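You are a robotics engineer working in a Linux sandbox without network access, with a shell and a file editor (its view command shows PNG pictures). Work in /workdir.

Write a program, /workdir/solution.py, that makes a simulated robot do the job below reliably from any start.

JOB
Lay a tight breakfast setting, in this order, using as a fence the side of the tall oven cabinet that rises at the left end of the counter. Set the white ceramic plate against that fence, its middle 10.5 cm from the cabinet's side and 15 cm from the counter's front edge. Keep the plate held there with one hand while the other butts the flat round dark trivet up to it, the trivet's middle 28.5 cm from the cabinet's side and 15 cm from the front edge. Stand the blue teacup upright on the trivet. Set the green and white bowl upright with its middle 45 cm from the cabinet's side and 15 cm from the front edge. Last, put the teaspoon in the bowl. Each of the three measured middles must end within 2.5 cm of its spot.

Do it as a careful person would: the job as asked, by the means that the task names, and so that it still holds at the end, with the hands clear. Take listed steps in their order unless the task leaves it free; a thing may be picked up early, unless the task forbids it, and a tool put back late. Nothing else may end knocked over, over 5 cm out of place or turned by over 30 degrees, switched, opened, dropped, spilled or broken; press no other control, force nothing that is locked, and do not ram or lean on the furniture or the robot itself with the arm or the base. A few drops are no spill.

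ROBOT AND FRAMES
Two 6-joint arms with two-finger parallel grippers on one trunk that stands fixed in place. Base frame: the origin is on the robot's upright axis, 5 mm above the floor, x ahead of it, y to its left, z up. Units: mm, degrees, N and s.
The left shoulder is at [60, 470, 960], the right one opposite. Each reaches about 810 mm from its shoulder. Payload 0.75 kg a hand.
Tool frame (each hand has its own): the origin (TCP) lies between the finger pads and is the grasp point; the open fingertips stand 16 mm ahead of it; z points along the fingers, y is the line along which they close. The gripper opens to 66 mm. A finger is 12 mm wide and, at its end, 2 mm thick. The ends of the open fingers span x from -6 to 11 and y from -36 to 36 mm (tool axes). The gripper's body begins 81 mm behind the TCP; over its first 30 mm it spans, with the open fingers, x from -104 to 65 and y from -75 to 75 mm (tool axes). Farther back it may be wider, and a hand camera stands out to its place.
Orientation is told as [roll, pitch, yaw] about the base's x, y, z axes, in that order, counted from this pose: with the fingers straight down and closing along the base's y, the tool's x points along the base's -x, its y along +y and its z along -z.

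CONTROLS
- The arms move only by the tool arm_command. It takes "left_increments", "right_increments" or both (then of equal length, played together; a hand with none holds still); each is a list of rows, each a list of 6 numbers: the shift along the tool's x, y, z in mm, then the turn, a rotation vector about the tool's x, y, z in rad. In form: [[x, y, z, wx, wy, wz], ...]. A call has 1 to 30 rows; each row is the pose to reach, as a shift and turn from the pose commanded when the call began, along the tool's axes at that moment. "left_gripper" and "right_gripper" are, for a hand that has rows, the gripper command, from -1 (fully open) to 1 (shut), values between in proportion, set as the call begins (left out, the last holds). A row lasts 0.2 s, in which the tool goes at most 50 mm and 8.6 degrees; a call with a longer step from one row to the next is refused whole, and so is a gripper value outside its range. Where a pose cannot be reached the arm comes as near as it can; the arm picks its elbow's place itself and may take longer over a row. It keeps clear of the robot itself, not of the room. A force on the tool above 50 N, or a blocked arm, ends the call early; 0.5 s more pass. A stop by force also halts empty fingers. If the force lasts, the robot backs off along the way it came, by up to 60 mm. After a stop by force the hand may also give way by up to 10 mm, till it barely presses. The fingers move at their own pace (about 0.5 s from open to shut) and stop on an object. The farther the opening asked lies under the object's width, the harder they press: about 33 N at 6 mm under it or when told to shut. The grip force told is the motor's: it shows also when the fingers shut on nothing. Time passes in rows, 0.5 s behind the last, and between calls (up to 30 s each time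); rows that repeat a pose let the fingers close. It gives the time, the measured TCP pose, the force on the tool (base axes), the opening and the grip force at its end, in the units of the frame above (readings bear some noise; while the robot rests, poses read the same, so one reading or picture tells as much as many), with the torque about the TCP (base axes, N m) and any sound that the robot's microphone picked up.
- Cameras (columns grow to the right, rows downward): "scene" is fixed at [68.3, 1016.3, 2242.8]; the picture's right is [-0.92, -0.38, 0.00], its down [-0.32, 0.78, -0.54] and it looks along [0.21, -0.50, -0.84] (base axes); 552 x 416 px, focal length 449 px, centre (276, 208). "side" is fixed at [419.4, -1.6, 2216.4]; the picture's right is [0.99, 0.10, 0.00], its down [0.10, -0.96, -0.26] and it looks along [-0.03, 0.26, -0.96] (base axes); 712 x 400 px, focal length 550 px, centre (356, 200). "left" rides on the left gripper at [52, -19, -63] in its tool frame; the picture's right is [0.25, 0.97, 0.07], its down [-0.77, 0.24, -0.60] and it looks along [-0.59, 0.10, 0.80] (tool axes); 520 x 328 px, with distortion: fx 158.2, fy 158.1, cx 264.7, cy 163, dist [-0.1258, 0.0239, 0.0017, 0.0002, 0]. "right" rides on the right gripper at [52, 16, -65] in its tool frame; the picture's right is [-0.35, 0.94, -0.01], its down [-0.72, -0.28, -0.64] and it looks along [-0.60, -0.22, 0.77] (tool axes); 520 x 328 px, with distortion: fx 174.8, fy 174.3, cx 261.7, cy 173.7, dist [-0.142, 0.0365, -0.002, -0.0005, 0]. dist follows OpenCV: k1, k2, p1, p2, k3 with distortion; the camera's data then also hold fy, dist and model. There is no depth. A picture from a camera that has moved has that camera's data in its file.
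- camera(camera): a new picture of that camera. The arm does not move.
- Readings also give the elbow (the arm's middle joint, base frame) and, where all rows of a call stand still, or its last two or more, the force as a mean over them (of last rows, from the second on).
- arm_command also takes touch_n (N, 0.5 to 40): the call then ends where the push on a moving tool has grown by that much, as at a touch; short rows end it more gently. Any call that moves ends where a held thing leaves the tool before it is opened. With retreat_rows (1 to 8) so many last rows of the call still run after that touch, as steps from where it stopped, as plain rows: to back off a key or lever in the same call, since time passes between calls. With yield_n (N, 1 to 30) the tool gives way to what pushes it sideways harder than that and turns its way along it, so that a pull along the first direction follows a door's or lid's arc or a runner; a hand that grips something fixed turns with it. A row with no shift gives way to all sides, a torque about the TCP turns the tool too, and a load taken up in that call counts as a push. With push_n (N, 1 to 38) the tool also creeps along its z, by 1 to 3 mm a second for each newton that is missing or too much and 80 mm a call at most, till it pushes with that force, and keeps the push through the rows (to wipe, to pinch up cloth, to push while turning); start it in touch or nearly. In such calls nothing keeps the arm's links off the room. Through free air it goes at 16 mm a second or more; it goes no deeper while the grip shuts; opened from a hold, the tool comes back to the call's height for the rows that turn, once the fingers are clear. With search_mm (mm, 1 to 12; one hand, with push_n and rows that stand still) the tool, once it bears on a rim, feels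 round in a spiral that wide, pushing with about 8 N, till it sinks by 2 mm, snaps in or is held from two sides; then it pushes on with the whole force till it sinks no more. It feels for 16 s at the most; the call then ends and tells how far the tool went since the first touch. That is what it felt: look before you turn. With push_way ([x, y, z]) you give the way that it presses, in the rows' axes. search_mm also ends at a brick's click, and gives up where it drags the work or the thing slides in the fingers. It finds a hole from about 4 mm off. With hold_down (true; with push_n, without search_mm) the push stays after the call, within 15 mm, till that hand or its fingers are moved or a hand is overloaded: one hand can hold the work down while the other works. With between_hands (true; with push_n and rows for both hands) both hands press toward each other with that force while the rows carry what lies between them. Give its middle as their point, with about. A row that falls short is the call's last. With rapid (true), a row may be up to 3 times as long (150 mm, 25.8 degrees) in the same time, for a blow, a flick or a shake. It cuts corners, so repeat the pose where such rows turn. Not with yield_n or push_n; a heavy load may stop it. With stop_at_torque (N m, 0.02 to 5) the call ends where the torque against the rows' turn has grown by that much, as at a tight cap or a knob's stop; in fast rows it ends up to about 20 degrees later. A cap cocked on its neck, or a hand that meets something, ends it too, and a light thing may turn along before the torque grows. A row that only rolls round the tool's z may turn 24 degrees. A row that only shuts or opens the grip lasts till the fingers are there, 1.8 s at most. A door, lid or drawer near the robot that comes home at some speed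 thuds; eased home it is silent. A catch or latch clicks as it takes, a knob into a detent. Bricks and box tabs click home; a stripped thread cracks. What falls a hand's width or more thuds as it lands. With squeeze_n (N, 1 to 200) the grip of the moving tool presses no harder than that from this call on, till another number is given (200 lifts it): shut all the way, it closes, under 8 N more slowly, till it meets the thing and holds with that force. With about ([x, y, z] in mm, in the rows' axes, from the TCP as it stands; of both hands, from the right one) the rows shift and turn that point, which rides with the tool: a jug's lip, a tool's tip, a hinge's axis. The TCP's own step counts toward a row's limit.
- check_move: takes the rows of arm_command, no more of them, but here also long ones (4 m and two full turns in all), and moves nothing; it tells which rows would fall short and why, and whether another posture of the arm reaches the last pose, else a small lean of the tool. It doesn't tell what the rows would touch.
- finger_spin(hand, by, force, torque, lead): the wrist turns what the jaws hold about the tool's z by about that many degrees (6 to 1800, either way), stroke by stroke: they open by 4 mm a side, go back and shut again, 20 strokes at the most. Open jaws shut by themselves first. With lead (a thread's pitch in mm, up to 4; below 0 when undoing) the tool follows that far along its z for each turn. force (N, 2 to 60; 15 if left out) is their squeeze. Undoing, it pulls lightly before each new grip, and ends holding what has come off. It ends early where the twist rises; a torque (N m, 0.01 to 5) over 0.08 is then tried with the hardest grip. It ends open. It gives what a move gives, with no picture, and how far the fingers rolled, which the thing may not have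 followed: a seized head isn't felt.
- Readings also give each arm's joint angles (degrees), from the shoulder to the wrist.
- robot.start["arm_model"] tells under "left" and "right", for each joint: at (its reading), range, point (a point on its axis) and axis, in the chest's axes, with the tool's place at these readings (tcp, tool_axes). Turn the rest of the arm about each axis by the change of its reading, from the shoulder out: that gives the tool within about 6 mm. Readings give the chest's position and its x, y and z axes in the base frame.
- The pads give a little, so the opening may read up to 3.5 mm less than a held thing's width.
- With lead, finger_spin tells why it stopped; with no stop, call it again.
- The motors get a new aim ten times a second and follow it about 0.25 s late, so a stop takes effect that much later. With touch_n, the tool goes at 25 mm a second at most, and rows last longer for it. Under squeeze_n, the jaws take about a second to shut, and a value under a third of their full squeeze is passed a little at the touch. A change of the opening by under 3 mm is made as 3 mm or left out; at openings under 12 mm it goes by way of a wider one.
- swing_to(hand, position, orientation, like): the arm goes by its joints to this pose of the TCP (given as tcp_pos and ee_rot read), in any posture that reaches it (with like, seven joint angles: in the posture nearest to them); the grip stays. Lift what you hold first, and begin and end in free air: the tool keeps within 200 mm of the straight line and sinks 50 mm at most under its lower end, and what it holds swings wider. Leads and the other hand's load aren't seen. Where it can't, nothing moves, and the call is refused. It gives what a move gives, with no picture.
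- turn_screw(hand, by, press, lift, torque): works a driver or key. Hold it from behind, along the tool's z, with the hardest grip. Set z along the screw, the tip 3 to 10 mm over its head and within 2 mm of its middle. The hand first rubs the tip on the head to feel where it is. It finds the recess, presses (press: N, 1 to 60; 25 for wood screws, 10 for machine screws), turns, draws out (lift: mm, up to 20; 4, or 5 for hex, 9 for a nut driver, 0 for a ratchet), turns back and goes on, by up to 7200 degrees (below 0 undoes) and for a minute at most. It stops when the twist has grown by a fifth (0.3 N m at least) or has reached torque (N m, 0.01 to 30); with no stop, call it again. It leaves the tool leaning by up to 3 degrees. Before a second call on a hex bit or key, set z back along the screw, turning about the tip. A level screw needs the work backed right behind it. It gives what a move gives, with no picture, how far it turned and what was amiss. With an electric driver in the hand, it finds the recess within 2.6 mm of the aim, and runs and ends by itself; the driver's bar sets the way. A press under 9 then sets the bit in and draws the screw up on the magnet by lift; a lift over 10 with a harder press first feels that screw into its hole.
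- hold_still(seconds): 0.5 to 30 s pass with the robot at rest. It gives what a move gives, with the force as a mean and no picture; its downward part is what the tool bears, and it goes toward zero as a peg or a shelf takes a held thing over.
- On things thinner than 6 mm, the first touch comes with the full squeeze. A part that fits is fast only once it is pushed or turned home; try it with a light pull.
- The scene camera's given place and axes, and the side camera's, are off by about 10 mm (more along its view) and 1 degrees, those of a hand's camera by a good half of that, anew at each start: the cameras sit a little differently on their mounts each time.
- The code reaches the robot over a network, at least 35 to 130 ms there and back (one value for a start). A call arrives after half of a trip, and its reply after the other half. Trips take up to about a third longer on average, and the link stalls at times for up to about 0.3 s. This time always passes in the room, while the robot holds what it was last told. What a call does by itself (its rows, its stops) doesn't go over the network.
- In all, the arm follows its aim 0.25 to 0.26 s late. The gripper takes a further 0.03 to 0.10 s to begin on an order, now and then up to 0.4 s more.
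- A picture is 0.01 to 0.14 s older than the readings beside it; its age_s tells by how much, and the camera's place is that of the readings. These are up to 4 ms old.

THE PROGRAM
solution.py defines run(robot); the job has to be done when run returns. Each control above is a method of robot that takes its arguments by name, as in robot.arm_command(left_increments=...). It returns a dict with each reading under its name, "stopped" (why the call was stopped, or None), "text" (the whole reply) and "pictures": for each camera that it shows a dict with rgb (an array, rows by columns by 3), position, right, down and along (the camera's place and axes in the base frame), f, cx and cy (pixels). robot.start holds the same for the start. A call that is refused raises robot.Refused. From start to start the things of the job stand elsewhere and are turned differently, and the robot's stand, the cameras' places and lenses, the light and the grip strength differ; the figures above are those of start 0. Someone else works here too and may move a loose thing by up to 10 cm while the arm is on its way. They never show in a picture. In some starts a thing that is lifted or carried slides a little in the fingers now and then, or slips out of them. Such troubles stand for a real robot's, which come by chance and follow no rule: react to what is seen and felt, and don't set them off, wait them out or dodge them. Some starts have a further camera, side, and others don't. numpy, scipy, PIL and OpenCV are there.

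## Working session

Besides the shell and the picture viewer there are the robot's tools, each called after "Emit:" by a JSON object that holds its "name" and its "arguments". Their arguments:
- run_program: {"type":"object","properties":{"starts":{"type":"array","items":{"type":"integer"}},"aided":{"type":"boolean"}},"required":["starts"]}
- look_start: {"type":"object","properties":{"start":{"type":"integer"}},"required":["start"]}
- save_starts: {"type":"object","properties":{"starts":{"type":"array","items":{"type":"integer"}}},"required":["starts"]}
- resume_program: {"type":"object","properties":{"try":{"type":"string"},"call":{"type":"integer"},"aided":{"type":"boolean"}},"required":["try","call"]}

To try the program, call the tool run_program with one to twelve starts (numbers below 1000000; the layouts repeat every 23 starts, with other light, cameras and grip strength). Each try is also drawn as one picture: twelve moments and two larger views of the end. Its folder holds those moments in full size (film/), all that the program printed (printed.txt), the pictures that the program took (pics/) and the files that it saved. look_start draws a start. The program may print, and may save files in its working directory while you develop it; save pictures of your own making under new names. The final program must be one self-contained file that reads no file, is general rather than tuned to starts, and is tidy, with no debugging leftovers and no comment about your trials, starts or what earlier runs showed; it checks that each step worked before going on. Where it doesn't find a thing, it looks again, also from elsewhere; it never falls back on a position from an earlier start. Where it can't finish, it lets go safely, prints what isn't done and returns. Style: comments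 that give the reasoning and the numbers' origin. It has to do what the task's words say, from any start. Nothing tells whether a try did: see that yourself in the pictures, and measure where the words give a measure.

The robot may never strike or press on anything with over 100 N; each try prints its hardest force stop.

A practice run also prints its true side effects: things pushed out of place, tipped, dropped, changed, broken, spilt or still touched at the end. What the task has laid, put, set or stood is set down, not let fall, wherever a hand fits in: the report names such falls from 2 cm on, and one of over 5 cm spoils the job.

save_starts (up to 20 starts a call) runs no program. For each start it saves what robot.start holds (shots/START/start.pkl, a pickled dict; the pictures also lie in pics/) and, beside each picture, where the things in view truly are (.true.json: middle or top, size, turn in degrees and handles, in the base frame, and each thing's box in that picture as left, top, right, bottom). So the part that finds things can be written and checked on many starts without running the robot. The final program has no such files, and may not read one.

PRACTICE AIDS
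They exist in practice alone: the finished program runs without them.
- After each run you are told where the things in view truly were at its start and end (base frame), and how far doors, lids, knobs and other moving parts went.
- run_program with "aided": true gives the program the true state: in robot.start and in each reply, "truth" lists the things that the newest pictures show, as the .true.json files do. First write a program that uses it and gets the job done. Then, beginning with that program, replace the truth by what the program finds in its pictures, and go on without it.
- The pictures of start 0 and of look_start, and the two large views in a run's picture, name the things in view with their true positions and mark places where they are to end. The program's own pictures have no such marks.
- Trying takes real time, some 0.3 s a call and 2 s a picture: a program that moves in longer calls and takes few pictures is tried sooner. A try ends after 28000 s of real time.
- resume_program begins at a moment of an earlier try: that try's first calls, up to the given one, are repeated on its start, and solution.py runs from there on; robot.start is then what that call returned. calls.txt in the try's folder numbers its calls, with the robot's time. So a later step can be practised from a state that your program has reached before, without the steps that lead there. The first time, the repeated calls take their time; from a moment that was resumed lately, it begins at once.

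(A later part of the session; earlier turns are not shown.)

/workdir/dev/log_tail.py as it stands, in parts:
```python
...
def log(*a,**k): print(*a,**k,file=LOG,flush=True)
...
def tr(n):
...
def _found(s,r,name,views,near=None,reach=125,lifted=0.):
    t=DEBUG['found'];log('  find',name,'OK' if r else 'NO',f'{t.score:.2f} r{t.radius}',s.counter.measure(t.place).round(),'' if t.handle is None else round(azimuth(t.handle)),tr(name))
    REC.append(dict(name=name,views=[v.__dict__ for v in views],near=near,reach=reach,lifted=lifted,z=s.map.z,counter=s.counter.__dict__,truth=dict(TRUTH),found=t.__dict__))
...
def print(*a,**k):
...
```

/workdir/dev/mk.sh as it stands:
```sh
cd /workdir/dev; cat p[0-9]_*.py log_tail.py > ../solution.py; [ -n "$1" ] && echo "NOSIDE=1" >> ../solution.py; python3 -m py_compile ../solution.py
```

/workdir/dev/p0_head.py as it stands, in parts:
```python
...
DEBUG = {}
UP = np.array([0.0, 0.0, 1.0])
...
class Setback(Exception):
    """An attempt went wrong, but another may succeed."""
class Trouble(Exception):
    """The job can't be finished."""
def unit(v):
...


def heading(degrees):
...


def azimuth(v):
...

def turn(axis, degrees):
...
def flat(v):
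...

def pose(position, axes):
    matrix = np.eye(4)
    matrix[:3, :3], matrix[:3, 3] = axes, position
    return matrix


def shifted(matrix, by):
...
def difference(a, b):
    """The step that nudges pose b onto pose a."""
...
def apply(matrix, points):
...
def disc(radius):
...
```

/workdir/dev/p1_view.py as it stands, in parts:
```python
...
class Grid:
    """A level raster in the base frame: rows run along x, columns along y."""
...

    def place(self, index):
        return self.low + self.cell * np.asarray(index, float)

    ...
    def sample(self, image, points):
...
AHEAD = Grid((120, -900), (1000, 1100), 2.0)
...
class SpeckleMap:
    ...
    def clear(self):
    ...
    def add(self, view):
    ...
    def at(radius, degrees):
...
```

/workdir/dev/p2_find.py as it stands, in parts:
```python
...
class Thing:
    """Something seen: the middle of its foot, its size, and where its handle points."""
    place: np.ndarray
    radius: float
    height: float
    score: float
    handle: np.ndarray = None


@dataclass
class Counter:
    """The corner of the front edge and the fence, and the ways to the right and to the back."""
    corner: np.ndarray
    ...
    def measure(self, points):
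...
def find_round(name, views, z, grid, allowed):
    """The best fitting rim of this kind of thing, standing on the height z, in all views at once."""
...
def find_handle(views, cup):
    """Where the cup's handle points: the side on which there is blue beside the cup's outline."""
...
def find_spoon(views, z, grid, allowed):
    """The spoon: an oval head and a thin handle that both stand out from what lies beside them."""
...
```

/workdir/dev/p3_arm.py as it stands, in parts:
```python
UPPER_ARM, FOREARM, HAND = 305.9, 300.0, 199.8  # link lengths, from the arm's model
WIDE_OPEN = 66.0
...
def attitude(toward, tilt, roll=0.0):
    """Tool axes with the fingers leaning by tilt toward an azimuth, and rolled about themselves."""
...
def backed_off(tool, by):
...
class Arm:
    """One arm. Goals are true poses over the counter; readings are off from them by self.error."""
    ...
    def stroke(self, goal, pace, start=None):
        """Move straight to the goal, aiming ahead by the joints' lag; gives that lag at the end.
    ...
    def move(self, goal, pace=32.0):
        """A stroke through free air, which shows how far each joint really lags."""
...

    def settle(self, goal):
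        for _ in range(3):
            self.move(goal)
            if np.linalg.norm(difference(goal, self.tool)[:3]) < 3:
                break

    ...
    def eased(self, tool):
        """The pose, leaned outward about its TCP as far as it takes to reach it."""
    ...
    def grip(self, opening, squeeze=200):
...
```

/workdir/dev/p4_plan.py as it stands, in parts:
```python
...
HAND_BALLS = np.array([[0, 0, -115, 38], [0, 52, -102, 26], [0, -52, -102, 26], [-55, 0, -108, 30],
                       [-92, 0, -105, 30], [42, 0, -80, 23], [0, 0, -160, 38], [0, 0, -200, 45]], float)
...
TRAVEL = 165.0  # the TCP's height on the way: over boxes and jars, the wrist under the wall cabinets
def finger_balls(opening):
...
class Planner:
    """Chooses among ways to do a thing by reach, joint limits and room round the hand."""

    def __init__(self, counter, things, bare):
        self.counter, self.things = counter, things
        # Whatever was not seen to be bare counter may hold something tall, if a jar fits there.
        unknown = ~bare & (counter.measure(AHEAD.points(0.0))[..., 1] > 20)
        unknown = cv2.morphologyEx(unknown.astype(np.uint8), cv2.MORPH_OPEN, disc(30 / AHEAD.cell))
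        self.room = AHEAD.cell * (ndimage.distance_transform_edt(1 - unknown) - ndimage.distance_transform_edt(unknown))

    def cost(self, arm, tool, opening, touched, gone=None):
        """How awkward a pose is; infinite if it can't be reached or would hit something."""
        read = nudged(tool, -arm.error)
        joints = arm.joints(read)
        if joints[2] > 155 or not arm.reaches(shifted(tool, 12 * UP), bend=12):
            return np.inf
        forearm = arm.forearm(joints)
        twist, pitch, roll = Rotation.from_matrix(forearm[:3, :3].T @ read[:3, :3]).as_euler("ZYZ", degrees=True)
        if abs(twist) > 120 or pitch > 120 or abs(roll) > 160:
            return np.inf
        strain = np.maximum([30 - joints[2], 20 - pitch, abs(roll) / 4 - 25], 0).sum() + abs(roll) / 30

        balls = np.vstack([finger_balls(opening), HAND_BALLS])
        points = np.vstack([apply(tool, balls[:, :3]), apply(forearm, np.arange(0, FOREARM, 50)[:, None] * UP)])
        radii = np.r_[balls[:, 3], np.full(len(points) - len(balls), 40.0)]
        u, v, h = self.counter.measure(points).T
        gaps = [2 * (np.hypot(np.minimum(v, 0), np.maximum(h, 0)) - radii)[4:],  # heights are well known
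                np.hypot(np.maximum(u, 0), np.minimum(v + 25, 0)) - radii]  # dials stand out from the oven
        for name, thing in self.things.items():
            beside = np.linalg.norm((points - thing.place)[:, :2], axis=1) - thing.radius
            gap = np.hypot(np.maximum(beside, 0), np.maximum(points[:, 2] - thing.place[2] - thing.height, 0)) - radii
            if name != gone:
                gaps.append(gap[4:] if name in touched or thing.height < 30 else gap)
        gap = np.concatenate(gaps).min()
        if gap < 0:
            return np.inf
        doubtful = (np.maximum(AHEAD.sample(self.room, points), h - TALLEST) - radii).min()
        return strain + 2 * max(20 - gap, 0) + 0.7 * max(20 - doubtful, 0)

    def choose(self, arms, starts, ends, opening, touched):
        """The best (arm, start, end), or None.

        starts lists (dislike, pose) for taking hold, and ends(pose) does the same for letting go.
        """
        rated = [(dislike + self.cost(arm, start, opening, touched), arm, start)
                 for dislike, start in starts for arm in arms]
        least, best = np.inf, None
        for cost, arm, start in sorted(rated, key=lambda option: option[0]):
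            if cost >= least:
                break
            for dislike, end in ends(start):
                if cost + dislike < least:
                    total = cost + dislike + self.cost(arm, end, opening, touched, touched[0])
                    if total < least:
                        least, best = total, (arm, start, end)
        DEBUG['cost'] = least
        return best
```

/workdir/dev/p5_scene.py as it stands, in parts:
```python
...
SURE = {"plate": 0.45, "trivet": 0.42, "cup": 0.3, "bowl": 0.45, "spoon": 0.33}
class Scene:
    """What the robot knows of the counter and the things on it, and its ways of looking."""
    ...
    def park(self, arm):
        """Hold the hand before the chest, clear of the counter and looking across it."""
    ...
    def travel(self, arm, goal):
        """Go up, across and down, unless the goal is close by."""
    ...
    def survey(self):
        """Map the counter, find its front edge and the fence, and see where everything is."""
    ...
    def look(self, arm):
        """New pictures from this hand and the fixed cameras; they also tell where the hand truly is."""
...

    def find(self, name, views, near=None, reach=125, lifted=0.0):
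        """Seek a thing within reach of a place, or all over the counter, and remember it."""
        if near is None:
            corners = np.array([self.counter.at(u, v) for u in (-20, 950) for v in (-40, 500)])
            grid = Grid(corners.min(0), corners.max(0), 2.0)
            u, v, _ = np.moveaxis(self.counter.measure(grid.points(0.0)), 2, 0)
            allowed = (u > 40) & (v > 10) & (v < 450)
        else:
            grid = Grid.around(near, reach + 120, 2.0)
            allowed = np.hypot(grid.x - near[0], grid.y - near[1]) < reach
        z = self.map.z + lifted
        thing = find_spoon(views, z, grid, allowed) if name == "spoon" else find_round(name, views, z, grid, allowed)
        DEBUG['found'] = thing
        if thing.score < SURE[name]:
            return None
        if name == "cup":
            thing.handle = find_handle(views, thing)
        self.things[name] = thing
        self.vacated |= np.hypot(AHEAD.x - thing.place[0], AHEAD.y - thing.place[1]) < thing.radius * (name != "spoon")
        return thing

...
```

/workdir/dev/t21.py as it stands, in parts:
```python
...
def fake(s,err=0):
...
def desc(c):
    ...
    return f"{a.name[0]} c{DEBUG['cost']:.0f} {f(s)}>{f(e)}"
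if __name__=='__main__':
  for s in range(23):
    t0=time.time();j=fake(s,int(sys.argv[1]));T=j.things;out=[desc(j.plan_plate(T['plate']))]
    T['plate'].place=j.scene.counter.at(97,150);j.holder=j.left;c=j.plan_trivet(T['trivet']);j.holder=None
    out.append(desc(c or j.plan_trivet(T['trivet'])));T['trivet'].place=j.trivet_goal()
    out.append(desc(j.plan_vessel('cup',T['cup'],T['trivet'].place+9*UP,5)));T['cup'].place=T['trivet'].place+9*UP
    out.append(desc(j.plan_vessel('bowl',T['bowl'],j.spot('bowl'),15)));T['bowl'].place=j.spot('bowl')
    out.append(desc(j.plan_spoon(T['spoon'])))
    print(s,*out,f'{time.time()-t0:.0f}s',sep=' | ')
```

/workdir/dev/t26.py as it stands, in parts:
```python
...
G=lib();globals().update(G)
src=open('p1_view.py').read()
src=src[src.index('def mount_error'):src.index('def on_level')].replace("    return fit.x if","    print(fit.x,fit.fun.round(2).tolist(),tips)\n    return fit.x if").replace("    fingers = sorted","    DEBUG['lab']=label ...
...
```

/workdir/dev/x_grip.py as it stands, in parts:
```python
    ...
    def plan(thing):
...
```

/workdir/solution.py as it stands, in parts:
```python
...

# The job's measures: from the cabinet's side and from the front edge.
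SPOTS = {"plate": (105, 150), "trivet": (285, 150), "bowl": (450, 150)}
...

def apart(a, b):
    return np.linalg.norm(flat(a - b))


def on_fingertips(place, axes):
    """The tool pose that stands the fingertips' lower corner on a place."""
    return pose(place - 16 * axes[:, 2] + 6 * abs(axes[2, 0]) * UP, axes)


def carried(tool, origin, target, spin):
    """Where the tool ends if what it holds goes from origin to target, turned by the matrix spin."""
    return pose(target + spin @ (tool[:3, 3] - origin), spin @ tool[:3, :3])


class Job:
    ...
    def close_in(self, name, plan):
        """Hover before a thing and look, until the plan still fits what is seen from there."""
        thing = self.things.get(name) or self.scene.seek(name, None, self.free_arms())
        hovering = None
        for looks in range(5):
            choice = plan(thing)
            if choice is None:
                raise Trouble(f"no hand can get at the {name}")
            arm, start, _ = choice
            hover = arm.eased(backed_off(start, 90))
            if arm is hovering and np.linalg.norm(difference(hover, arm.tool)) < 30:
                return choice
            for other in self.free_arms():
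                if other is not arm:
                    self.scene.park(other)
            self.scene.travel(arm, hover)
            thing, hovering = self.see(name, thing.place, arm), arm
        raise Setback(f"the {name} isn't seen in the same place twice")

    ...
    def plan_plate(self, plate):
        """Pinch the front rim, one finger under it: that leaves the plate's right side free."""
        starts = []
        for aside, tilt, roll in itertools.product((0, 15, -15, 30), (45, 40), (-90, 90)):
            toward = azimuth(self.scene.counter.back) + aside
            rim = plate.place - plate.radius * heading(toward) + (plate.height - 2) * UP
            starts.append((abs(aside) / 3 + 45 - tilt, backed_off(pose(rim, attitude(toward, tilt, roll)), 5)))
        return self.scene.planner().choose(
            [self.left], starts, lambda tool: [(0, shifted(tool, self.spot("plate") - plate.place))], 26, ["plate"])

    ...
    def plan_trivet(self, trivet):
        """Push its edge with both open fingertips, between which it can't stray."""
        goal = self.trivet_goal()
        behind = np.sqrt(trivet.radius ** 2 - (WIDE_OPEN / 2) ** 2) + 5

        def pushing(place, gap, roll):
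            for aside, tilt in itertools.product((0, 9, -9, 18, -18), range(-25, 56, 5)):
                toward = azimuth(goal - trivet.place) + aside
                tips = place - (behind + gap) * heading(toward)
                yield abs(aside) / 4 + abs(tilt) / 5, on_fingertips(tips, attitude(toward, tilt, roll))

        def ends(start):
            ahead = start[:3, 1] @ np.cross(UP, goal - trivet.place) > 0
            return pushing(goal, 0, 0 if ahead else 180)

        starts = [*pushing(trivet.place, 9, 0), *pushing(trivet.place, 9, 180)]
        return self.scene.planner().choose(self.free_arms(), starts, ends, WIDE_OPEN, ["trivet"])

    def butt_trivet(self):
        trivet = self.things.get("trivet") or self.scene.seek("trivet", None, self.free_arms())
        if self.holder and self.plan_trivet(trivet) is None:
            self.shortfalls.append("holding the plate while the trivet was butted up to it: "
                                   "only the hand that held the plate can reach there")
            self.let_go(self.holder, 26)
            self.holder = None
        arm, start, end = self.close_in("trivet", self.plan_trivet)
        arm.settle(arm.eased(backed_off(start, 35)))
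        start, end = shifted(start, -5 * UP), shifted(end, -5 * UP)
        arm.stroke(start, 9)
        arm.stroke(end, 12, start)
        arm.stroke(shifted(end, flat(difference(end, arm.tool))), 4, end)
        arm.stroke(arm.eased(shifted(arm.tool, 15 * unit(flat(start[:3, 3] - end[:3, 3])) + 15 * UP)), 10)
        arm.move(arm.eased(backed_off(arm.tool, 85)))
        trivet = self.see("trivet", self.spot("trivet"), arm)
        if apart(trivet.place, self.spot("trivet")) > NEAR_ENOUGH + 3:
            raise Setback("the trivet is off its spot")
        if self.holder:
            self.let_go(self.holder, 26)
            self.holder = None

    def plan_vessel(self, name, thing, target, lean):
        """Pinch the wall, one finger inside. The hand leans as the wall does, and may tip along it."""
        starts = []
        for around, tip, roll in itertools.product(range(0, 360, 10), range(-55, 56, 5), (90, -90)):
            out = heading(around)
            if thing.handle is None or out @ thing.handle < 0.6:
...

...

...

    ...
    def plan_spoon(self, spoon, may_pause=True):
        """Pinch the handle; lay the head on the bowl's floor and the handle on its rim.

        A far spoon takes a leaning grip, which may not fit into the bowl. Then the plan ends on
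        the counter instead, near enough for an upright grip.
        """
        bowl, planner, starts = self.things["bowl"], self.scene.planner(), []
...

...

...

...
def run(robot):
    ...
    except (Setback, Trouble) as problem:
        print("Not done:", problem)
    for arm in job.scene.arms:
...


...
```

```bash
cd /workdir/dev; cat > p6_job.py <<'E'
# The job's measures: from the cabinet's side and from the front edge.
SPOTS = {"plate": (105, 150), "trivet": (285, 150), "bowl": (450, 150)}
# How near its target a thing must be seen, in the job's order. Of the 25 mm that the job allows,
# the rest is left to errors of measurement; cup and spoon need only be well on and in.
NEAR_ENOUGH = {"plate": 16, "trivet": 17, "cup": 25, "bowl": 14, "spoon": 50}
# The openings with which the fingers go round each thing, and free it again.
OPENINGS = {"plate": 26, "trivet": WIDE_OPEN, "cup": 32, "bowl": 36, "spoon": 30}


def on_fingertips(place, axes):
    """The tool pose that stands the fingertips' lower corner on a place."""
    return pose(place - 16 * axes[:, 2] + 6 * abs(axes[2, 0]) * UP, axes)


def carried(tool, origin, target, spin):
    """Where the tool ends if what it holds goes from origin to target, turned by the matrix spin."""
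    return pose(target + spin @ (tool[:3, 3] - origin), spin @ tool[:3, :3])


class Job:
    def __init__(self, robot):
        self.left, self.right = self.arms = Arm(robot, "left"), Arm(robot, "right")
        self.scene = Scene(robot, self.arms)
        self.things = self.scene.things
        self.engaged = {}  # for each hand that is down at a thing, that thing's name
        self.shortfalls = set()

    def free_arms(self):
        return [arm for arm in self.arms if arm not in self.engaged and arm.mount_error is not None]

    def target(self, name):
        if name == "cup":
            return self.things["trivet"].place + self.things["trivet"].height * UP
        return self.things["bowl"].place if name == "spoon" else self.scene.counter.at(*SPOTS[name])

    def undone(self):
        """The things from the first one on that was not last seen in its place."""
        return list(itertools.dropwhile(
            lambda name: name in self.things and apart(self.things[name].place, self.target(name)) < NEAR_ENOUGH[name],
            NEAR_ENOUGH))

    def see(self, name, near, arm):
        return self.scene.seek(name, near, self.free_arms(), self.scene.look(arm))

    def close_in(self, name, plan):
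        """Bring a hand up to a thing, looking on the way; gives the plan's (arm, start, end)."""
        thing = self.things.get(name) or self.scene.seek(name, None, self.free_arms())
        hovering = None
        for _ in range(4):
            choice = plan(thing)
            if choice is None:
                self.scene.seek(name, thing.place, self.free_arms())
                raise Setback(f"no hand can get at the {name}")
            arm, start, end = choice
            hover, planned = arm.eased(backed_off(start, 90)), thing
            if arm is hovering and np.linalg.norm(difference(hover, arm.tool)) < 30:
                break
            self.scene.bring(arm, hover, self.free_arms())
            thing, hovering = self.see(name, thing.place, arm), arm
        if thing.lies_like(planned):
            arm.grip(OPENINGS[name])
            arm.settle(arm.eased(backed_off(start, 45)))
            thing = self.scene.find(name, self.scene.look(arm), thing.place)
        if thing is None or not thing.lies_like(planned):
            raise Setback(f"the {name} is no longer seen where it was")
        self.engaged[arm] = name
        return arm, shifted(start, thing.place - planned.place), end

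    def take_hold(self, arm, tool):
        arm.stroke(tool, 9)
        arm.grip(0, squeeze=32)
        self.check_hold(arm)

    def check_hold(self, arm):
        if not 0.8 < arm.opening < 20:
            raise Setback(f"the {self.engaged[arm]} is not between the fingers")

    def let_go(self, arm):
        """Open and draw back: along the fingers from under the plate's rim, else more upward."""
        name = self.engaged.pop(arm)
        arm.grip(OPENINGS[name])
        arm.move(arm.eased(shifted(backed_off(arm.tool, 30), 18 * UP * (name != "plate"))), 12)
        arm.move(arm.eased(backed_off(arm.tool, 70)))
        arm.grip(WIDE_OPEN)

    def plan_plate(self, plate):
        """Pinch the front rim, one finger under it: that leaves the plate's right side free."""
        starts, slide = [], self.target("plate") - plate.place
        for aside, tilt, roll in itertools.product((0, 15, -15, 30), (45, 40), (-90, 90)):
            toward = azimuth(self.scene.counter.back) + aside
            rim = plate.place - plate.radius * heading(toward) + (plate.height - 2) * UP
            starts.append((abs(aside) / 3 + 45 - tilt, backed_off(pose(rim, attitude(toward, tilt, roll)), 5)))
        return self.scene.planner("plate").choose([self.left], starts, lambda tool: [(0, shifted(tool, slide))])

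    def set_plate(self):
        """Slide the plate up to the fence, and keep hold of it there."""
        arm, held, _ = self.close_in("plate", self.plan_plate)
        self.take_hold(arm, held)
        plate = self.things["plate"]
        for gap, pace in ((20, 14), (-4, 5)):  # stop short, measure, then press lightly on the fence
            place = self.scene.counter.at(plate.radius + gap, SPOTS["plate"][1])
            start, held = held, shifted(held, place - plate.place)
            arm.stroke(held, pace, start)
            self.check_hold(arm)
            plate = self.see("plate", place, arm)

    def plan_trivet(self, trivet):
        """Push its edge with both open fingertips, between which it can't stray.

        If there is no room behind it, a short push at an angle comes first.
        """
        plate, planner = self.things["plate"], self.scene.planner("trivet")
        butted = plate.place + unit(self.target("trivet") - plate.place) * (plate.radius + trivet.radius + EXTRA)
        detours = [trivet.place + 50 * heading(azimuth(butted - trivet.place) + angle) for angle in (40, -40, 75, -75)]
        behind = np.sqrt(trivet.radius ** 2 - (WIDE_OPEN / 2) ** 2) + 5

        def pushing(place, gap, roll):
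            for aside, tilt in itertools.product((0, 9, -9, 18, -18), range(-25, 56, 5)):
                toward = azimuth(goal - trivet.place) + aside
                tips = place - (behind + gap) * heading(toward)
                yield abs(aside) / 4 + abs(tilt) / 5, on_fingertips(tips, attitude(toward, tilt, roll))

        def ends(start):
            unrolled = start[:3, 1] @ np.cross(UP, goal - trivet.place) > 0
            return pushing(goal, 0, 0 if unrolled else 180)

        for goal in [butted] + [place for place in detours if planner.has_room(place)]:
            starts = [*pushing(trivet.place, 9, 0), *pushing(trivet.place, 9, 180)]
            choice = planner.choose(self.free_arms(), starts, ends)
            if choice or goal is butted and not planner.choose(self.free_arms(), pushing(goal, 0, 0), ends):
                return choice
        return None

    def butt_trivet(self):
        if not self.engaged and not self.shortfalls:
            self.set_plate()
        trivet = self.things.get("trivet") or self.scene.seek("trivet", None, self.free_arms())
        if self.engaged and self.plan_trivet(trivet) is None:
            self.shortfalls.add("holding the plate while the trivet was butted up to it: "
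                                "only the hand that held the plate can reach there")
            self.let_go(self.left)
        arm, start, end = self.close_in("trivet", self.plan_trivet)
        way = unit(flat(end[:3, 3] - start[:3, 3]))
        start, end = shifted(start, -5 * UP), shifted(end, -5 * UP)  # so the tips stay on the counter
        arm.stroke(start, 9)
        arm.stroke(end, 12, start)
        arm.stroke(shifted(end, flat(difference(end, arm.tool))), 4, end)  # make up for the joints' give
        arm.stroke(arm.eased(shifted(arm.tool, 12 * (UP - way))), 10)
        self.let_go(arm)
        views = self.scene.look(arm)
        self.scene.seek("trivet", self.scene.on_counter(end[:3, 3] + 70 * way), self.free_arms(), views)
        self.scene.find("plate", views, self.things["plate"].place)

    def plan_vessel(self, name, thing):
        """Pinch the wall, one finger inside. The hand leans as the wall does, and may tip along it.

        If no hand reaches both the thing and its target, the plan ends on a free place between.
        """
        wall = {"cup": 6, "bowl": 20}[name]  # degrees from upright
        planner, target, starts = self.scene.planner(name), self.target(name), []
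        for around, tip, more in itertools.product(range(0, 360, 10), range(-60, 61, 5), (0, 12)):
            out = heading(around)
            if (thing.handle is None or out @ thing.handle < 0.6) and (abs(tip) > 30 or not more):
                rim = thing.place + (thing.radius - 2 - abs(tip) / 15) * out + thing.height * UP
                for roll in (90, -90):
                    axes = attitude(around + 180, wall + more, roll) @ turn([0, 1, 0], tip)
                    starts.append(((tip / 13) ** 2 + 2 * more, backed_off(pose(rim, axes), -5)))
        stops = [(0, target)] + [(100 + apart(place, target) / 5, place) for place in planner.free_places()
                                 if apart(place, target) < 220 and apart(place, thing.place) > 60]

        def ends(tool):
            for (dislike, place), yaw in itertools.product(stops, range(-90, 91, 15)):
                yield dislike + abs(yaw) / 10, carried(tool, thing.place, place, turn(UP, yaw))

        return planner.choose(self.free_arms(), starts, ends)

    def move_vessel(self, name):
        arm, start, end = self.close_in(name, lambda thing: self.plan_vessel(name, thing))
        self.take_hold(arm, start)
        lift = 24 if name == "cup" else 16  # just clear of the trivet's edge, or of the counter
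        above = shifted(end, (start[2, 3] + lift - end[2, 3]) * UP)
        arm.settle(arm.eased(shifted(start, lift * UP)), 6)
        arm.settle(arm.eased(above), 16)
        self.check_hold(arm)
        arm.stroke(shifted(end, -3 * UP), 6)
        self.let_go(arm)
        self.see(name, apply(end @ np.linalg.inv(start), self.things[name].place), arm)

    def plan_spoon(self, spoon):
        """Pinch the handle; lay the head on the bowl's floor and the handle on its rim.

        A far spoon takes a leaning grip, which may not fit into the bowl. Then the plan ends on
        the counter instead, near enough for an upright grip.
        """
        bowl, planner, starts = self.things["bowl"], self.scene.planner("spoon"), []
        for toward, tilt, side, along in itertools.product(range(0, 360, 20), range(0, 56, 5), (1, -1), (8, 28)):
            z = attitude(toward, tilt)[:, 2]
            y = side * unit(np.cross(z, spoon.handle))
            if tilt or not toward:
                tool = on_fingertips(spoon.place + along * spoon.handle, np.column_stack([np.cross(y, z), y, z]))
                starts.append((tilt / 4 + 40 * abs(y[2]) + along / 8, tool))
        head = spoon.place - spoon.radius * spoon.handle + 8 * UP
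        stops = [place for place in planner.free_places()
                 if apart(place, bowl.place) < 260 and apart(place, spoon.place) > 60]

        def ends(tool):
            for yaw, slope in itertools.product(range(-180, 180, 15), (30, 24)):
                out = turn(UP, yaw) @ spoon.handle
                spin = turn(np.cross(out, UP), slope) @ turn(UP, yaw)
                rim = bowl.place + (bowl.radius - 2) * out + (bowl.height + 8) * UP
                chord = 2 * (bowl.radius - 4) * np.cos(np.radians(slope))
                yield abs(yaw) / 30 + (30 - slope) / 2, carried(tool, head, rim - chord * spin @ spoon.handle, spin)
            for place in stops:
                yield 60 + self.scene.counter.measure(place)[1] / 10, shifted(tool, place - spoon.place)

        return planner.choose(self.free_arms(), starts, ends)

    def put_spoon(self):
        arm, start, end = self.close_in("spoon", self.plan_spoon)
        self.take_hold(arm, shifted(start, -4 * UP))
        bowl = self.things["bowl"]
        if apart(end[:3, 3], bowl.place) > bowl.radius:
            arm.move(arm.eased(shifted(start, 15 * UP)), 9)
            arm.settle(shifted(end, 15 * UP), 20)
            arm.stroke(shifted(end, -3 * UP), 6)
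        else:
            arm.move(arm.eased(shifted(start, (bowl.height + 30) * UP)), 16)
            self.check_hold(arm)
            self.scene.find("bowl", self.scene.look(arm), bowl.place)
            arm.move(arm.eased(shifted(end, (bowl.height + 10) * UP)), 20)
            self.scene.find("bowl", self.scene.look(arm), bowl.place)
            arm.settle(shifted(end, 25 * UP), 16)
            arm.stroke(end, 6)
            self.scene.find("bowl", self.scene.look(arm), bowl.place)
        self.check_hold(arm)
        self.let_go(arm)
        place = apply(end @ np.linalg.inv(start), self.things["spoon"].place)
        if not self.scene.find("spoon", self.scene.look(arm), place):
            self.things["spoon"].place = place

    def inspect(self):
        """Look at the whole setting once more, from above the trivet."""
        views = self.scene.look_at(self.target("trivet"), self.free_arms())
        for name in list(NEAR_ENOUGH)[:4]:
            self.scene.seek(name, self.things[name].place, self.free_arms(), views)

    def recover(self, name):
        """After a setback: take the hand off the thing, and see where that is now."""
        for arm in self.arms:
            if self.engaged.get(arm) == name:
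                near = self.scene.on_counter(arm.tool[:3, 3])
                self.let_go(arm)
                self.see(name, near, arm)

    def work(self):
        """Always do the first step whose thing isn't seen in its place."""
        steps = {"plate": self.set_plate, "trivet": self.butt_trivet, "cup": lambda: self.move_vessel("cup"),
                 "bowl": lambda: self.move_vessel("bowl"), "spoon": self.put_spoon}
        attempts = dict.fromkeys(steps, 0)
        self.scene.survey()
        while self.undone():
            name = self.undone()[0]
            attempts[name] += 1
            if attempts[name] > 7:
                raise Trouble(f"seven attempts didn't bring the {name} into place")
            try:
                self.recover(name)
                if name != "trivet" and self.engaged:
                    self.let_go(self.left)
                steps[name]()
                if not self.undone():
                    self.inspect()
            except Setback as setback:
                print(f"Setback: {setback}.")

    def stand_clear(self):
        for arm in (self.right, self.left):
            if arm in self.engaged:
                self.let_go(arm)
            self.scene.park(arm)


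def run(robot):
    job = Job(robot)
    for part in (job.work, job.stand_clear):
        try:
            part()
        except (Setback, Trouble, robot.Refused) as problem:
            print(f"Giving up: {problem}.")
    missing = sorted(job.shortfalls) + [f"putting the {name} in its place" for name in job.undone()]
    print("Not done: " + "; ".join(missing) + "." if missing else "The setting is laid.")


EXTRA = 2
E
python3 - <<'E'
import re
s=open('p0_head.py').read()
s=s.replace('''def pose(position, axes):''','''def apart(a, b):
    return float(np.hypot(a[0] - b[0], a[1] - b[1]))


def pose(position, axes):''')
open('p0_head.py','w').write(s)

s=open('p2_find.py').read()
s=s.replace('''    handle: np.ndarray = None
''','''    handle: np.ndarray = None

    def lies_like(self, other):
        turned = self.height < 30 and self.handle is not None and self.handle @ other.handle < 0.97
        return apart(self.place, other.place) < 14 and not turned
''')
open('p2_find.py','w').write(s)

s=open('p3_arm.py').read()
s=s.replace('''    def settle(self, goal):
        for _ in range(3):
            self.move(goal)''','''    def settle(self, goal, pace=32.0):
        for _ in range(3):
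            self.move(goal, pace)''')
open('p3_arm.py','w').write(s)

s=open('p4_plan.py').read()
s=s.replace('''    def __init__(self, counter, things, bare):
        self.counter, self.things = counter, things
        # Whatever was not seen to be bare counter may hold something tall, if a jar fits there.
        unknown = ~bare & (counter.measure(AHEAD.points(0.0))[..., 1] > 20)
        unknown = cv2.morphologyEx(unknown.astype(np.uint8), cv2.MORPH_OPEN, disc(30 / AHEAD.cell))
        self.room = AHEAD.cell * (ndimage.distance_transform_edt(1 - unknown) - ndimage.distance_transform_edt(unknown))

    def cost(self, arm, tool, opening, touched, gone=None):''','''    def __init__(self, counter, things, room, name):
        self.counter, self.things, self.room, self.name = counter, things, room, name
        self.balls = np.vstack([finger_balls(OPENINGS.get(name, WIDE_OPEN)), HAND_BALLS])

    def has_room(self, place):
        """Whether the thing could stand there, all on the counter and clear of the others."""
        radius = self.things[self.name].radius
        gaps = [apart(place, thing.place) - thing.radius for name, thing in self.things.items() if name != self.name]
        return min(*gaps, AHEAD.sample(self.room, [place])[0], self.counter.measure(place)[1] + 20) > radius + 20

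    def free_places(self):
        return filter(self.has_room, (self.counter.at(u, v) for u in range(420, 760, 40) for v in (100, 150)))

    def cost(self, arm, tool, moved=False):''')
s=s.replace('''        balls = np.vstack([finger_balls(opening), HAND_BALLS])
        points = np.vstack([apply(tool, balls[:, :3]), apply(forearm, np.arange(0, FOREARM, 50)[:, None] * UP)])
        radii = np.r_[balls[:, 3], np.full(len(points) - len(balls), 40.0)]''','''        points = np.vstack([apply(tool, self.balls[:, :3]), apply(forearm, np.arange(0, FOREARM, 50)[:, None] * UP)])
        radii = np.r_[self.balls[:, 3], np.full(len(points) - len(self.balls), 40.0)]''')
s=s.replace('''            if name != gone:
                gaps.append(gap[4:] if name in touched or thing.height < 30 else gap)''','''            fingered = name == self.name or thing.height < 30 or (name, self.name) == ("bowl", "spoon")
            if not (moved and name == self.name):
                gaps.append(gap[4:] if fingered else gap)''')
s=s.replace('''def choose(self, arms, starts, ends, opening, touched):''','''def choose(self, arms, starts, ends):''')
s=s.replace('''        rated = [(dislike + self.cost(arm, start, opening, touched), arm, start)
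                 for dislike, start in starts for arm in arms]''','''        rated = [(dislike + self.cost(arm, start), arm, start) for dislike, start in starts for arm in arms]
        # A hand that is already turned for one way shall not change to another for a trifle.
        rated = [(cost + min(np.linalg.norm(difference(start, arm.tool)[3:]), 60) / 6, arm, start)
                 for cost, arm, start in rated if cost < np.inf]''')
s=s.replace('self.cost(arm, end, opening, touched, touched[0])','self.cost(arm, end, moved=True)')
open('p4_plan.py','w').write(s)

s=open('p5_scene.py').read()
a=s.index('    def find(self')
s=s[:a]+'''    def on_counter(self, point):
        return np.r_[point[:2], self.map.z]

    def room(self):
        """For each cell of AHEAD, how far it is from where some other thing may stand.

        That is wherever a jar would fit and no bare counter was seen.
        """
        unknown = ~(self.map.bare | self.vacated) & (self.counter.measure(AHEAD.points(0.0))[..., 1] > 20)
        unknown = cv2.morphologyEx(unknown.astype(np.uint8), cv2.MORPH_OPEN, disc(30 / AHEAD.cell))
        return AHEAD.cell * (ndimage.distance_transform_edt(1 - unknown) - ndimage.distance_transform_edt(unknown))

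    def planner(self, name=None):
        return Planner(self.counter, self.things, self.room(), name)

    def find(self, name, views, near=None):
        """Seek a thing round a place and at its height, or all over the counter, and remember it."""
        if near is None:
            corners = np.array([self.counter.at(u, v) for u in (-20, 950) for v in (-40, 500)])
            grid, z = Grid(corners.min(0), corners.max(0), 2.0), self.map.z
            u, v, _ = np.moveaxis(self.counter.measure(grid.points(z)), 2, 0)
            allowed = 1.0 * ((u > 40) & (v > 10) & (v < 450))
        else:
            grid, z = Grid.around(near, 250, 2.0), near[2]
            away = grid.distances(near)
            allowed = (away < 130) * np.clip(2 - away / 40, 1, 1.5)  # less proof will do just where it should be
        for other, thing in self.things.items():
            if other != name and {other, name} <= {"plate", "trivet", "bowl"}:
                allowed *= grid.distances(thing.place) > 60
        if name == "spoon":
            thing = find_spoon(views, z, grid, allowed * (AHEAD.sample(self.room(), grid.points(z)) > -15))
        else:
            thing = find_round(name, views, z, grid, allowed)
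        DEBUG['found'] = thing
        if thing.score < SURE[name]:
            return None
        if name == "cup":
            thing.handle = find_handle(views, thing)
        self.things[name] = thing
        self.vacated |= grid.distances(thing.place) < thing.radius * (name != "spoon")
        return thing

    def bring(self, arm, goal, arms):
        """Bring one of these arms to the goal, once the other is out of its way."""
        for other in arms:
            if other is not arm:
                self.park(other)
        self.travel(arm, goal)

    def look_at(self, place, arms):
        """Look at a place from above with whichever of these hands gets there best."""
        toward = [azimuth(place - arm.shoulder) for arm in arms]
        axes = [(tilt / 5 + abs(roll) / 10, attitude(a, tilt, roll))
                for a in toward for tilt in range(0, 55, 10) for roll in (0, 35, -35)]
        options = [(dislike, pose(place + a[:, 2] * TRAVEL / a[2, 2], a)) for dislike, a in axes]
        choice = self.planner().choose(arms, options, lambda tool: [(0, tool)])
        if choice is None:
            return []
        self.bring(*choice[:2], arms)
        return self.look(choice[0])

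    def seek(self, name, near, arms, views=None):
        """Find a thing that should be near a place; if it isn't there, look all along the counter."""
        self.things.pop(name, None)
        places = [self.counter.at(u, v) for u in (250, 450, 650, 800) for v in (130, 300)]
        if near is not None:
            thing = views and self.find(name, views, near)
            if thing:
                return thing
            places = [near] + sorted(places, key=lambda place: apart(place, near))
        for place in places:
            views = self.look_at(self.on_counter(place), arms)
            thing = views and (place is near and self.find(name, views, near) or self.find(name, views))
            if thing:
                return thing
        raise Setback(f"the {name} is nowhere to be seen")


'''
open('p5_scene.py','w').write(s)
s=open('p1_view.py').read()
s=s.replace('''    def place(self, index):''','''    def distances(self, point):
        return np.hypot(self.x - point[0], self.y - point[1])

    def place(self, index):''')
open('p1_view.py','w').write(s)
s=open('log_tail.py').read()
s=s.replace("round(azimuth(t.handle)),tr(name))","round(azimuth(t.handle)),tr(name),'SPOON '+tr('spoon') if 'spoon' in JOB[0].engaged.values() else '')")
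s=s.replace("SC=[]","SC=[];JOB=[]\nwrap(Job,'__init__',lambda s,r,*a:JOB.append(s))")
open('log_tail.py','w').write(s)
s=open('t21.py').read()
a=s.index("if __name__")
s=s[:a]+'''if __name__=='__main__':
  for s in range(23):
    t0=time.time();j=fake(s,int(sys.argv[1]));T=j.things;out=[desc(j.plan_plate(T['plate']))]
    T['plate'].place=j.scene.counter.at(97,150);j.engaged[j.left]='plate';c=j.plan_trivet(T['trivet']);j.engaged.clear()
    out.append(desc(c or j.plan_trivet(T['trivet'])));T['trivet'].place=j.scene.counter.at(274,150)
    for n in('cup','bowl','spoon'):
        o=''
        for k in range(3):
            c=j.plan_spoon(T[n]) if n=='spoon' else j.plan_vessel(n,T[n]);o+=desc(c)+' '
            if not c: break
            T[n].place=apply(c[2]@np.linalg.inv(c[1]),T[n].place)
            if apart(T[n].place,j.target(n))<NEAR_ENOUGH[n]: break
            o+=str(j.scene.counter.measure(T[n].place)[:2].round())
        out.append(o);T[n].place=j.target(n)
    print(s,*out,f'{time.time()-t0:.0f}s',sep=' | ')
'''
open('t21.py','w').write(s)
E
sh mk.sh; python3 t21.py 1
```

```text
0 | l c30 40/-30>40/-95 | l c16 0/-62>0/-100 | l c2 6/20>6/-5  | l c5 20/20>20/-18  | l c19 15/65>16/49  | 2s
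1 | l c10 45/-29>45/-50 | r c22 0/39>45/34 | r c53 60/49>60/21  | r c5 20/-1>20/-33  | r c29 45/75>15/12  | 2s
2 | l c11 45/-22>45/-37 | r c16 0/40>20/30 | r c22 40/-35>40/-45  | r c9 21/-21>21/-7  | r c18 10/-28>29/-3  | 3s
3 | l c10 45/-26>45/-44 | r c16 0/34>20/25 | r c22 45/-4>45/-26  | r c10 21/-9>21/-12  | r c53 15/23>39/8  | 3s
4 | l c10 45/-17>45/-29 | r c21 10/46>30/40 | r c22 45/8>45/-13  | r c4 20/-1>20/-29  | r c58 20/3>44/-5  | 3s
5 | l c29 40/106>40/50 | l c17 0/-66>5/-102 | l c14 6/80>6/56  | l c5 21/18>21/-22  | l c6 5/11>25/-4  | 2s
6 | l c16 45/-17>45/-45 | r c21 0/18>45/15 | l c30 50/28>50/35  | r c12 22/21>22/18  | r c21 10/-65>32/-3  | 3s
7 | l c11 45/-32>45/-63 | r c25 0/38>50/20 | l c21 45/10>45/11  | r c14 22/63>22/34  | r c110 40/3>40/-9 [700. 100.]r c27 10/-3>34/-4  | 4s
8 | l c12 45/-43>45/-68 | r c21 0/31>45/27 | r c155 50/-9>50/-28 [420. 150.]l c21 45/17>45/3  | r c12 21/48>21/29  | r c85 25/-2>25/-5 [700. 100.]r c16 5/-4>29/-7  | 4s
9 | l c11 45/-21>45/-37 | r c24 10/42>40/38 | r c36 60/41>60/19  | r c5 20/-5>20/-33  | r c38 40/-52>18/-17  | 2s
10 | l c11 45/-16>45/-28 | r c18 10/40>15/31 | r c26 50/12>50/-7  | r c8 21/-20>21/-19  | r c16 10/-29>32/-16  | 2s
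11 | l c11 45/-25>45/-46 | r c23 25/29>30/28 | l c27 50/25>50/35  | r c10 21/-25>21/6  | r c31 15/94>25/84  | 2s
12 | l c11 45/-24>45/-37 | r c12 0/39>0/22 | r c12 26/-29>26/-51  | r c6 20/-8>20/-29  | r c7 0/-35>30/-47  | 2s
13 | l c11 45/-22>45/-38 | r c26 20/40>45/39 | r c35 60/8>60/-17  | r c12 20/-55>20/-81  | r c33 10/74>30/10  | 2s
14 | l c21 45/-17>45/-63 | l c16 5/-62>0/-88 | l c8 21/21>21/2  | l c5 20/37>20/-5  | l c98 40/-2>40/19 [660. 100.]l c13 5/15>29/-9  | 3s
15 | l c11 45/-18>45/-30 | r c21 15/44>25/38 | r c29 50/-16>50/-38  | r c4 20/2>20/-27  | r c74 35/121>45/85  | 2s
16 | l c22 45/-2>45/-66 | l c14 0/-50>0/-84 | l c3 8/9>8/3  | l c5 21/30>21/-3  | l c31 15/-59>26/-17  | 2s
17 | l c27 40/-25>40/-90 | l c16 5/-64>0/-98 | l c2 8/11>8/-23  | l c4 20/17>20/-16  | l c14 15/31>15/17  | 2s
18 | l c11 45/-34>45/-57 | r c20 0/34>40/28 | r c41 60/47>60/22  | r c12 22/7>22/17  | r c84 15/-22>39/5  | 3s
19 | l c11 45/-22>45/-39 | r c20 5/46>30/35 | r c26 50/9>50/-18  | r c10 21/-17>21/7  | r c38 35/7>7/-1  | 2s
20 | l c10 45/-36>45/-60 | r c20 0/33>40/28 | r c39 60/8>60/-14  | r c12 22/-21>22/12  | r c33 15/58>31/97  | 3s
21 | l c10 45/-26>45/-46 | r c19 0/37>35/30 | r c33 60/29>60/6  | r c11 21/32>21/14  | r c26 40/69>10/8  | 3s
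22 | l c11 45/-24>45/-40 | r c17 10/35>15/28 | r c19 40/-2>40/-24  | r c5 20/3>20/-29  | r c35 20/63>32/22  | 2s
```

```bash
cd /workdir/dev; sed -i 's/self.vacated |= grid.distances/self.vacated |= AHEAD.distances/' p5_scene.py; sh mk.sh; cat > sum.sh <<'E'
cd /workdir/runs; for d in $1_*; do echo "== $d"; grep -h "PRINT\|Error" $d/log.txt | cut -c1-220; tail -6 $d/log.txt | sed 's/TRUE//; s/ yaw.*//' | tr -s ' ' | tr '\n' '|'; echo; done; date
E
```

```text
(no output)
```

Emit:
{"name": "run_program", "arguments": {"starts": [12,2,1,16], "aided": true}}

```text
start 12: the program crashed; ended at 23 s after 17 calls; force stops 0; side effects: none; picture: runs/014_start12/film.png
truly, at the start (base frame, mm): side plate middle [465.0, -51.0, 930.0], turned -96.0 degrees; back counter top [560.0, -101.0, 920.0], turned -96.0 degrees; round trivet middle [370.0, -250.0, 925.0], turned 82.0 degrees; teacup middle [636.0, -155.0, 951.0], turned 33.0 degrees; cereal bowl middle [363.0, -457.0, 952.0], turned 6.0 degrees; teaspoon middle [590.0, -317.0, 927.0], turned -18.0 degrees; microwave door middle [421.0, 744.0, 1314.0], turned to 0.0 degrees (shut 0.0, open 95.0); oven temperature dial middle [354.0, 389.0, 948.0], turned to 0.0 degrees (shut 0.0, open 280.0); tissue box middle [351.0, -642.0, 996.0], turned -89.0 degrees; lid middle [647.0, -449.0, 1038.0], turned -115.0 degrees; honey jar middle [647.0, -449.0, 981.0], turned -115.0 degrees
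truly, at the end (base frame, mm): side plate middle [465.0, -51.0, 930.0], turned -96.0 degrees; back counter top [560.0, -101.0, 920.0], turned -96.0 degrees; round trivet middle [370.0, -250.0, 925.0], turned 82.0 degrees; teacup middle [636.0, -155.0, 951.0], turned 33.0 degrees; cereal bowl middle [363.0, -457.0, 952.0], turned 6.0 degrees; teaspoon middle [590.0, -317.0, 927.0], turned -18.0 degrees; oven temperature dial middle [354.0, 389.0, 948.0], turned to 0.0 degrees (shut 0.0, open 280.0)
truly, parts that move: microwave door turns from 0 (shut) to 95 (open) degrees: 0 at the start, 0 to 0 on the way, 0 at the end; oven temperature dial turns from 0 (shut) to 280 (open) degrees: 0 at the start, 0 to 0 on the way, 0 at the end
Traceback (most recent call last):
  File "solution.py", line 1372, in run
    try: _run(Spy(robot))
         ~~~~^^^^^^^^^^^^
  File "solution.py", line 1310, in run
    part()
    ~~~~^^
  File "solution.py", line 1283, in work
    self.scene.survey()
    ~~~~~~~~~~~~~~~~~^^
  File "solution.py", line 908, in survey
    self.counter = find_counter(self.located, self.map.z, trivet)
                   ~~~~~~~~~~~~^^^^^^^^^^^^^^^^^^^^^^^^^^^^^^^^^^
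  File "solution.py", line 480, in find_counter
    edge = find_line(views, z, np.r_[trivet[:2], z], heading(180), (0, 300), (-250, 450), np.arange(-14, 14, 0.25))
  File "solution.py", line 468, in find_line
    fall = -(AHEAD.sample(slopes, points) * complex(n[0], -n[1])).real
             ~~~~~~~~~~~~^^^^^^^^^^^^^^^^
  File "solution.py", line 115, in sample
    return ndimage.map_coordinates(image, np.moveaxis(index, -1, 0), order=1, mode="nearest")
           ~~~~~~~~~~~~~~~~~~~~~~~^^^^^^^^^^^^^^^^^^^^^^^^^^^^^^^^^^^^^^^^^^^^^^^^^^^^^^^^^^^
RuntimeError: input and output rank must be > 0

start 2: the program ran to its end; ended at 323 s after 204 calls; force stops 0; side effects: none; picture: runs/014_start2/film.png
truly, at the start (base frame, mm): side plate middle [471.0, 71.0, 922.0], turned -89.0 degrees; back counter top [571.0, 33.0, 912.0], turned -89.0 degrees; round trivet middle [424.0, -117.0, 916.0], turned -89.0 degrees; teacup middle [630.0, -139.0, 943.0], turned -28.0 degrees; cereal bowl middle [399.0, -344.0, 945.0], turned -104.0 degrees; teaspoon middle [611.0, -256.0, 919.0], turned 171.0 degrees; microwave stop button middle [319.0, 587.0, 1238.0], slid to -0.0 (shut 0.0, open 2.0); oven temperature dial middle [306.0, 493.0, 940.0], turned to 0.0 degrees (shut 0.0, open 280.0); microwave door middle [329.0, 854.0, 1305.0], turned to 0.0 degrees (shut 0.0, open 95.0); tissue box middle [498.0, -523.0, 972.0], turned -55.0 degrees
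truly, at the end (base frame, mm): side plate middle [466.0, 276.0, 922.0], turned -90.0 degrees; back counter top [571.0, 33.0, 912.0], turned -89.0 degrees; round trivet middle [471.0, 97.0, 916.0], turned -85.0 degrees; teacup middle [486.0, 93.0, 953.0], turned -21.0 degrees; cereal bowl middle [478.0, -85.0, 945.0], turned -101.0 degrees; teaspoon middle [497.0, -70.0, 957.0], turned -144.0 degrees; oven temperature dial middle [306.0, 493.0, 940.0], turned to 0.0 degrees (shut 0.0, open 280.0)
truly, parts that move: microwave stop button slides from 0 (shut) to 2 (open) mm: -0 at the start, -0 to -0 on the way, -0 at the end; oven temperature dial turns from 0 (shut) to 280 (open) degrees: 0 at the start, 0 to 0 on the way, 0 at the end; microwave door turns from 0 (shut) to 95 (open) degrees: 0 at the start, 0 to 0 on the way, 0 at the end; first back drawer slides from 0 (shut) to 380 (open) mm: 0 at the start, 0 to 0 on the way, 0 at the end; second back drawer slides from 0 (shut) to 380 (open) mm: 0 at the start, 0 to 0 on the way, 0 at the end; microwave timer dial turns from 0 (shut) to 300 (open) degrees: 0 at the start, 0 to 0 on the way, 0 at the end
The setting is laid.

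start 1: the program ran to its end; ended at 319 s after 200 calls; force stops 0; side effects: none; picture: runs/014_start1/film.png
truly, at the start (base frame, mm): side plate middle [514.0, 114.0, 931.0], turned -89.0 degrees; back counter top [615.0, 76.0, 921.0], turned -89.0 degrees; round trivet middle [468.0, -75.0, 925.0], turned -89.0 degrees; teacup middle [688.0, -75.0, 952.0], turned 98.0 degrees; cereal bowl middle [461.0, -330.0, 952.0], turned 94.0 degrees; teaspoon middle [609.0, -229.0, 927.0], turned 83.0 degrees; microwave stop button middle [362.0, 629.0, 1247.0], slid to -0.0 (shut 0.0, open 2.0); microwave start button middle [363.0, 569.0, 1247.0], slid to -0.0 (shut 0.0, open 2.0); microwave timer dial middle [354.0, 599.0, 1322.0], turned to 0.0 degrees (shut 0.0, open 300.0); oven temperature dial middle [349.0, 536.0, 949.0], turned to 0.0 degrees (shut 0.0, open 280.0); microwave door middle [371.0, 896.0, 1314.0], turned to 0.0 degrees (shut 0.0, open 95.0)
truly, at the end (base frame, mm): side plate middle [500.0, 318.0, 931.0], turned -88.0 degrees; back counter top [615.0, 76.0, 921.0], turned -89.0 degrees; round trivet middle [511.0, 133.0, 925.0], turned -98.0 degrees; teacup middle [504.0, 152.0, 962.0], turned 100.0 degrees; cereal bowl middle [510.0, -28.0, 952.0], turned 100.0 degrees; teaspoon middle [528.0, -50.0, 965.0], turned 156.0 degrees; microwave start button middle [363.0, 569.0, 1247.0], slid to -0.0 (shut 0.0, open 2.0); oven temperature dial middle [349.0, 536.0, 949.0], turned to 0.0 degrees (shut 0.0, open 280.0); microwave timer dial middle [354.0, 599.0, 1322.0], turned to 0.0 degrees (shut 0.0, open 300.0); microwave stop button middle [362.0, 629.0, 1247.0], slid to -0.0 (shut 0.0, open 2.0)
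truly, parts that move: microwave stop button slides from 0 (shut) to 2 (open) mm: -0 at the start, -0 to -0 on the way, -0 at the end; microwave start button slides from 0 (shut) to 2 (open) mm: -0 at the start, -0 to -0 on the way, -0 at the end; microwave timer dial turns from 0 (shut) to 300 (open) degrees: 0 at the start, 0 to 0 on the way, 0 at the end; oven temperature dial turns from 0 (shut) to 280 (open) degrees: 0 at the start, 0 to 0 on the way, 0 at the end; microwave door turns from 0 (shut) to 95 (open) degrees: 0 at the start, 0 to 0 on the way, 0 at the end; first back drawer slides from 0 (shut) to 380 (open) mm: 26.8 at the start, 26.8 to 26.8 on the way, 26.8 at the end; second back drawer slides from 0 (shut) to 380 (open) mm: 62.9 at the start, 62.9 to 62.9 on the way, 62.9 at the end
The setting is laid.

start 16: the program ran to its end; ended at 318 s after 201 calls; force stops 0; side effects: none; picture: runs/014_start16/film.png
truly, at the start (base frame, mm): side plate middle [390.0, 429.0, 939.0], turned -86.0 degrees; back counter top [494.0, 394.0, 929.0], turned -86.0 degrees; round trivet middle [351.0, 233.0, 933.0], turned -86.0 degrees; teacup middle [567.0, 376.0, 960.0], turned 80.0 degrees; cereal bowl middle [388.0, 12.0, 963.0], turned -8.0 degrees; teaspoon middle [557.0, 128.0, 936.0], turned 80.0 degrees; first back drawer middle [450.0, 481.0, 780.0], slid to 0.0 (shut 0.0, open 386.0)
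truly, at the end (base frame, mm): side plate middle [371.0, 634.0, 939.0], turned -88.0 degrees; back counter top [494.0, 394.0, 929.0], turned -86.0 degrees; round trivet middle [381.0, 462.0, 933.0], turned -86.0 degrees; teacup middle [383.0, 473.0, 970.0], turned 89.0 degrees; cereal bowl middle [401.0, 282.0, 963.0], turned -3.0 degrees; teaspoon middle [414.0, 260.0, 975.0], turned 125.0 degrees; tissue box middle [459.0, -202.0, 988.0], turned -105.0 degrees
truly, parts that move: first back drawer slides from 0 (shut) to 386 (open) mm: 0 at the start, 0 to 0 on the way, 0 at the end; oven temperature dial turns from 0 (shut) to 280 (open) degrees: 0 at the start, 0 to 0 on the way, 0 at the end; second back drawer slides from 0 (shut) to 386 (open) mm: 0 at the start, 0 to 0 on the way, 0 at the end
Not done: holding the plate while the trivet was butted up to it: only the hand that held the plate can reach there.
```

```bash
cd /workdir/dev; sh sum.sh 014
```

```text
== 014_start1
PRINT The setting is laid.
60.303228239999996|plate [ 96. 139.] z[ 0. 20.] tilt 0|trivet [281. 147.] z[-2. 10.] tilt 0|cup [275. 142.] z[10. 72.] tilt 0|bowl [442. 143.] z[ 0. 63.] tilt 0|spoon [464. 161.] z[-1. 89.] tilt 38|
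== 014_start12
    raise RuntimeError('input and output rank must be > 0')
RuntimeError: input and output rank must be > 0
1.039462842|plate [300. 150.] z[ 0. 20.] tilt 0|trivet [508. 77.] z[-1. 11.] tilt 0|cup [394. 321.] z[ 0. 62.] tilt 0|bowl [715. 91.] z[ 0. 64.] tilt 0|spoon [552. 302.] z[ 0. 14.] tilt 0|
== 014_start16
PRINT Not done: holding the plate while the trivet was butted up to it: only the hand that held the plate can reach there.
63.96849686400001|plate [ 97. 148.] z[ 0. 20.] tilt 0|trivet [269. 146.] z[-2. 10.] tilt 0|cup [271. 147.] z[10. 73.] tilt 0|bowl [450. 153.] z[ 0. 68.] tilt 0|spoon [473. 165.] z[ 2. 91.] tilt 33|
== 014_start2
PRINT The setting is laid.
61.748655152000005|plate [ 95. 149.] z[ 0. 20.] tilt 0|trivet [274. 151.] z[-2. 10.] tilt 0|cup [274. 154.] z[10. 72.] tilt 0|bowl [456. 155.] z[ 0. 67.] tilt 0|spoon [442. 174.] z[ 0. 91.] tilt 34|
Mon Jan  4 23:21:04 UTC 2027
```

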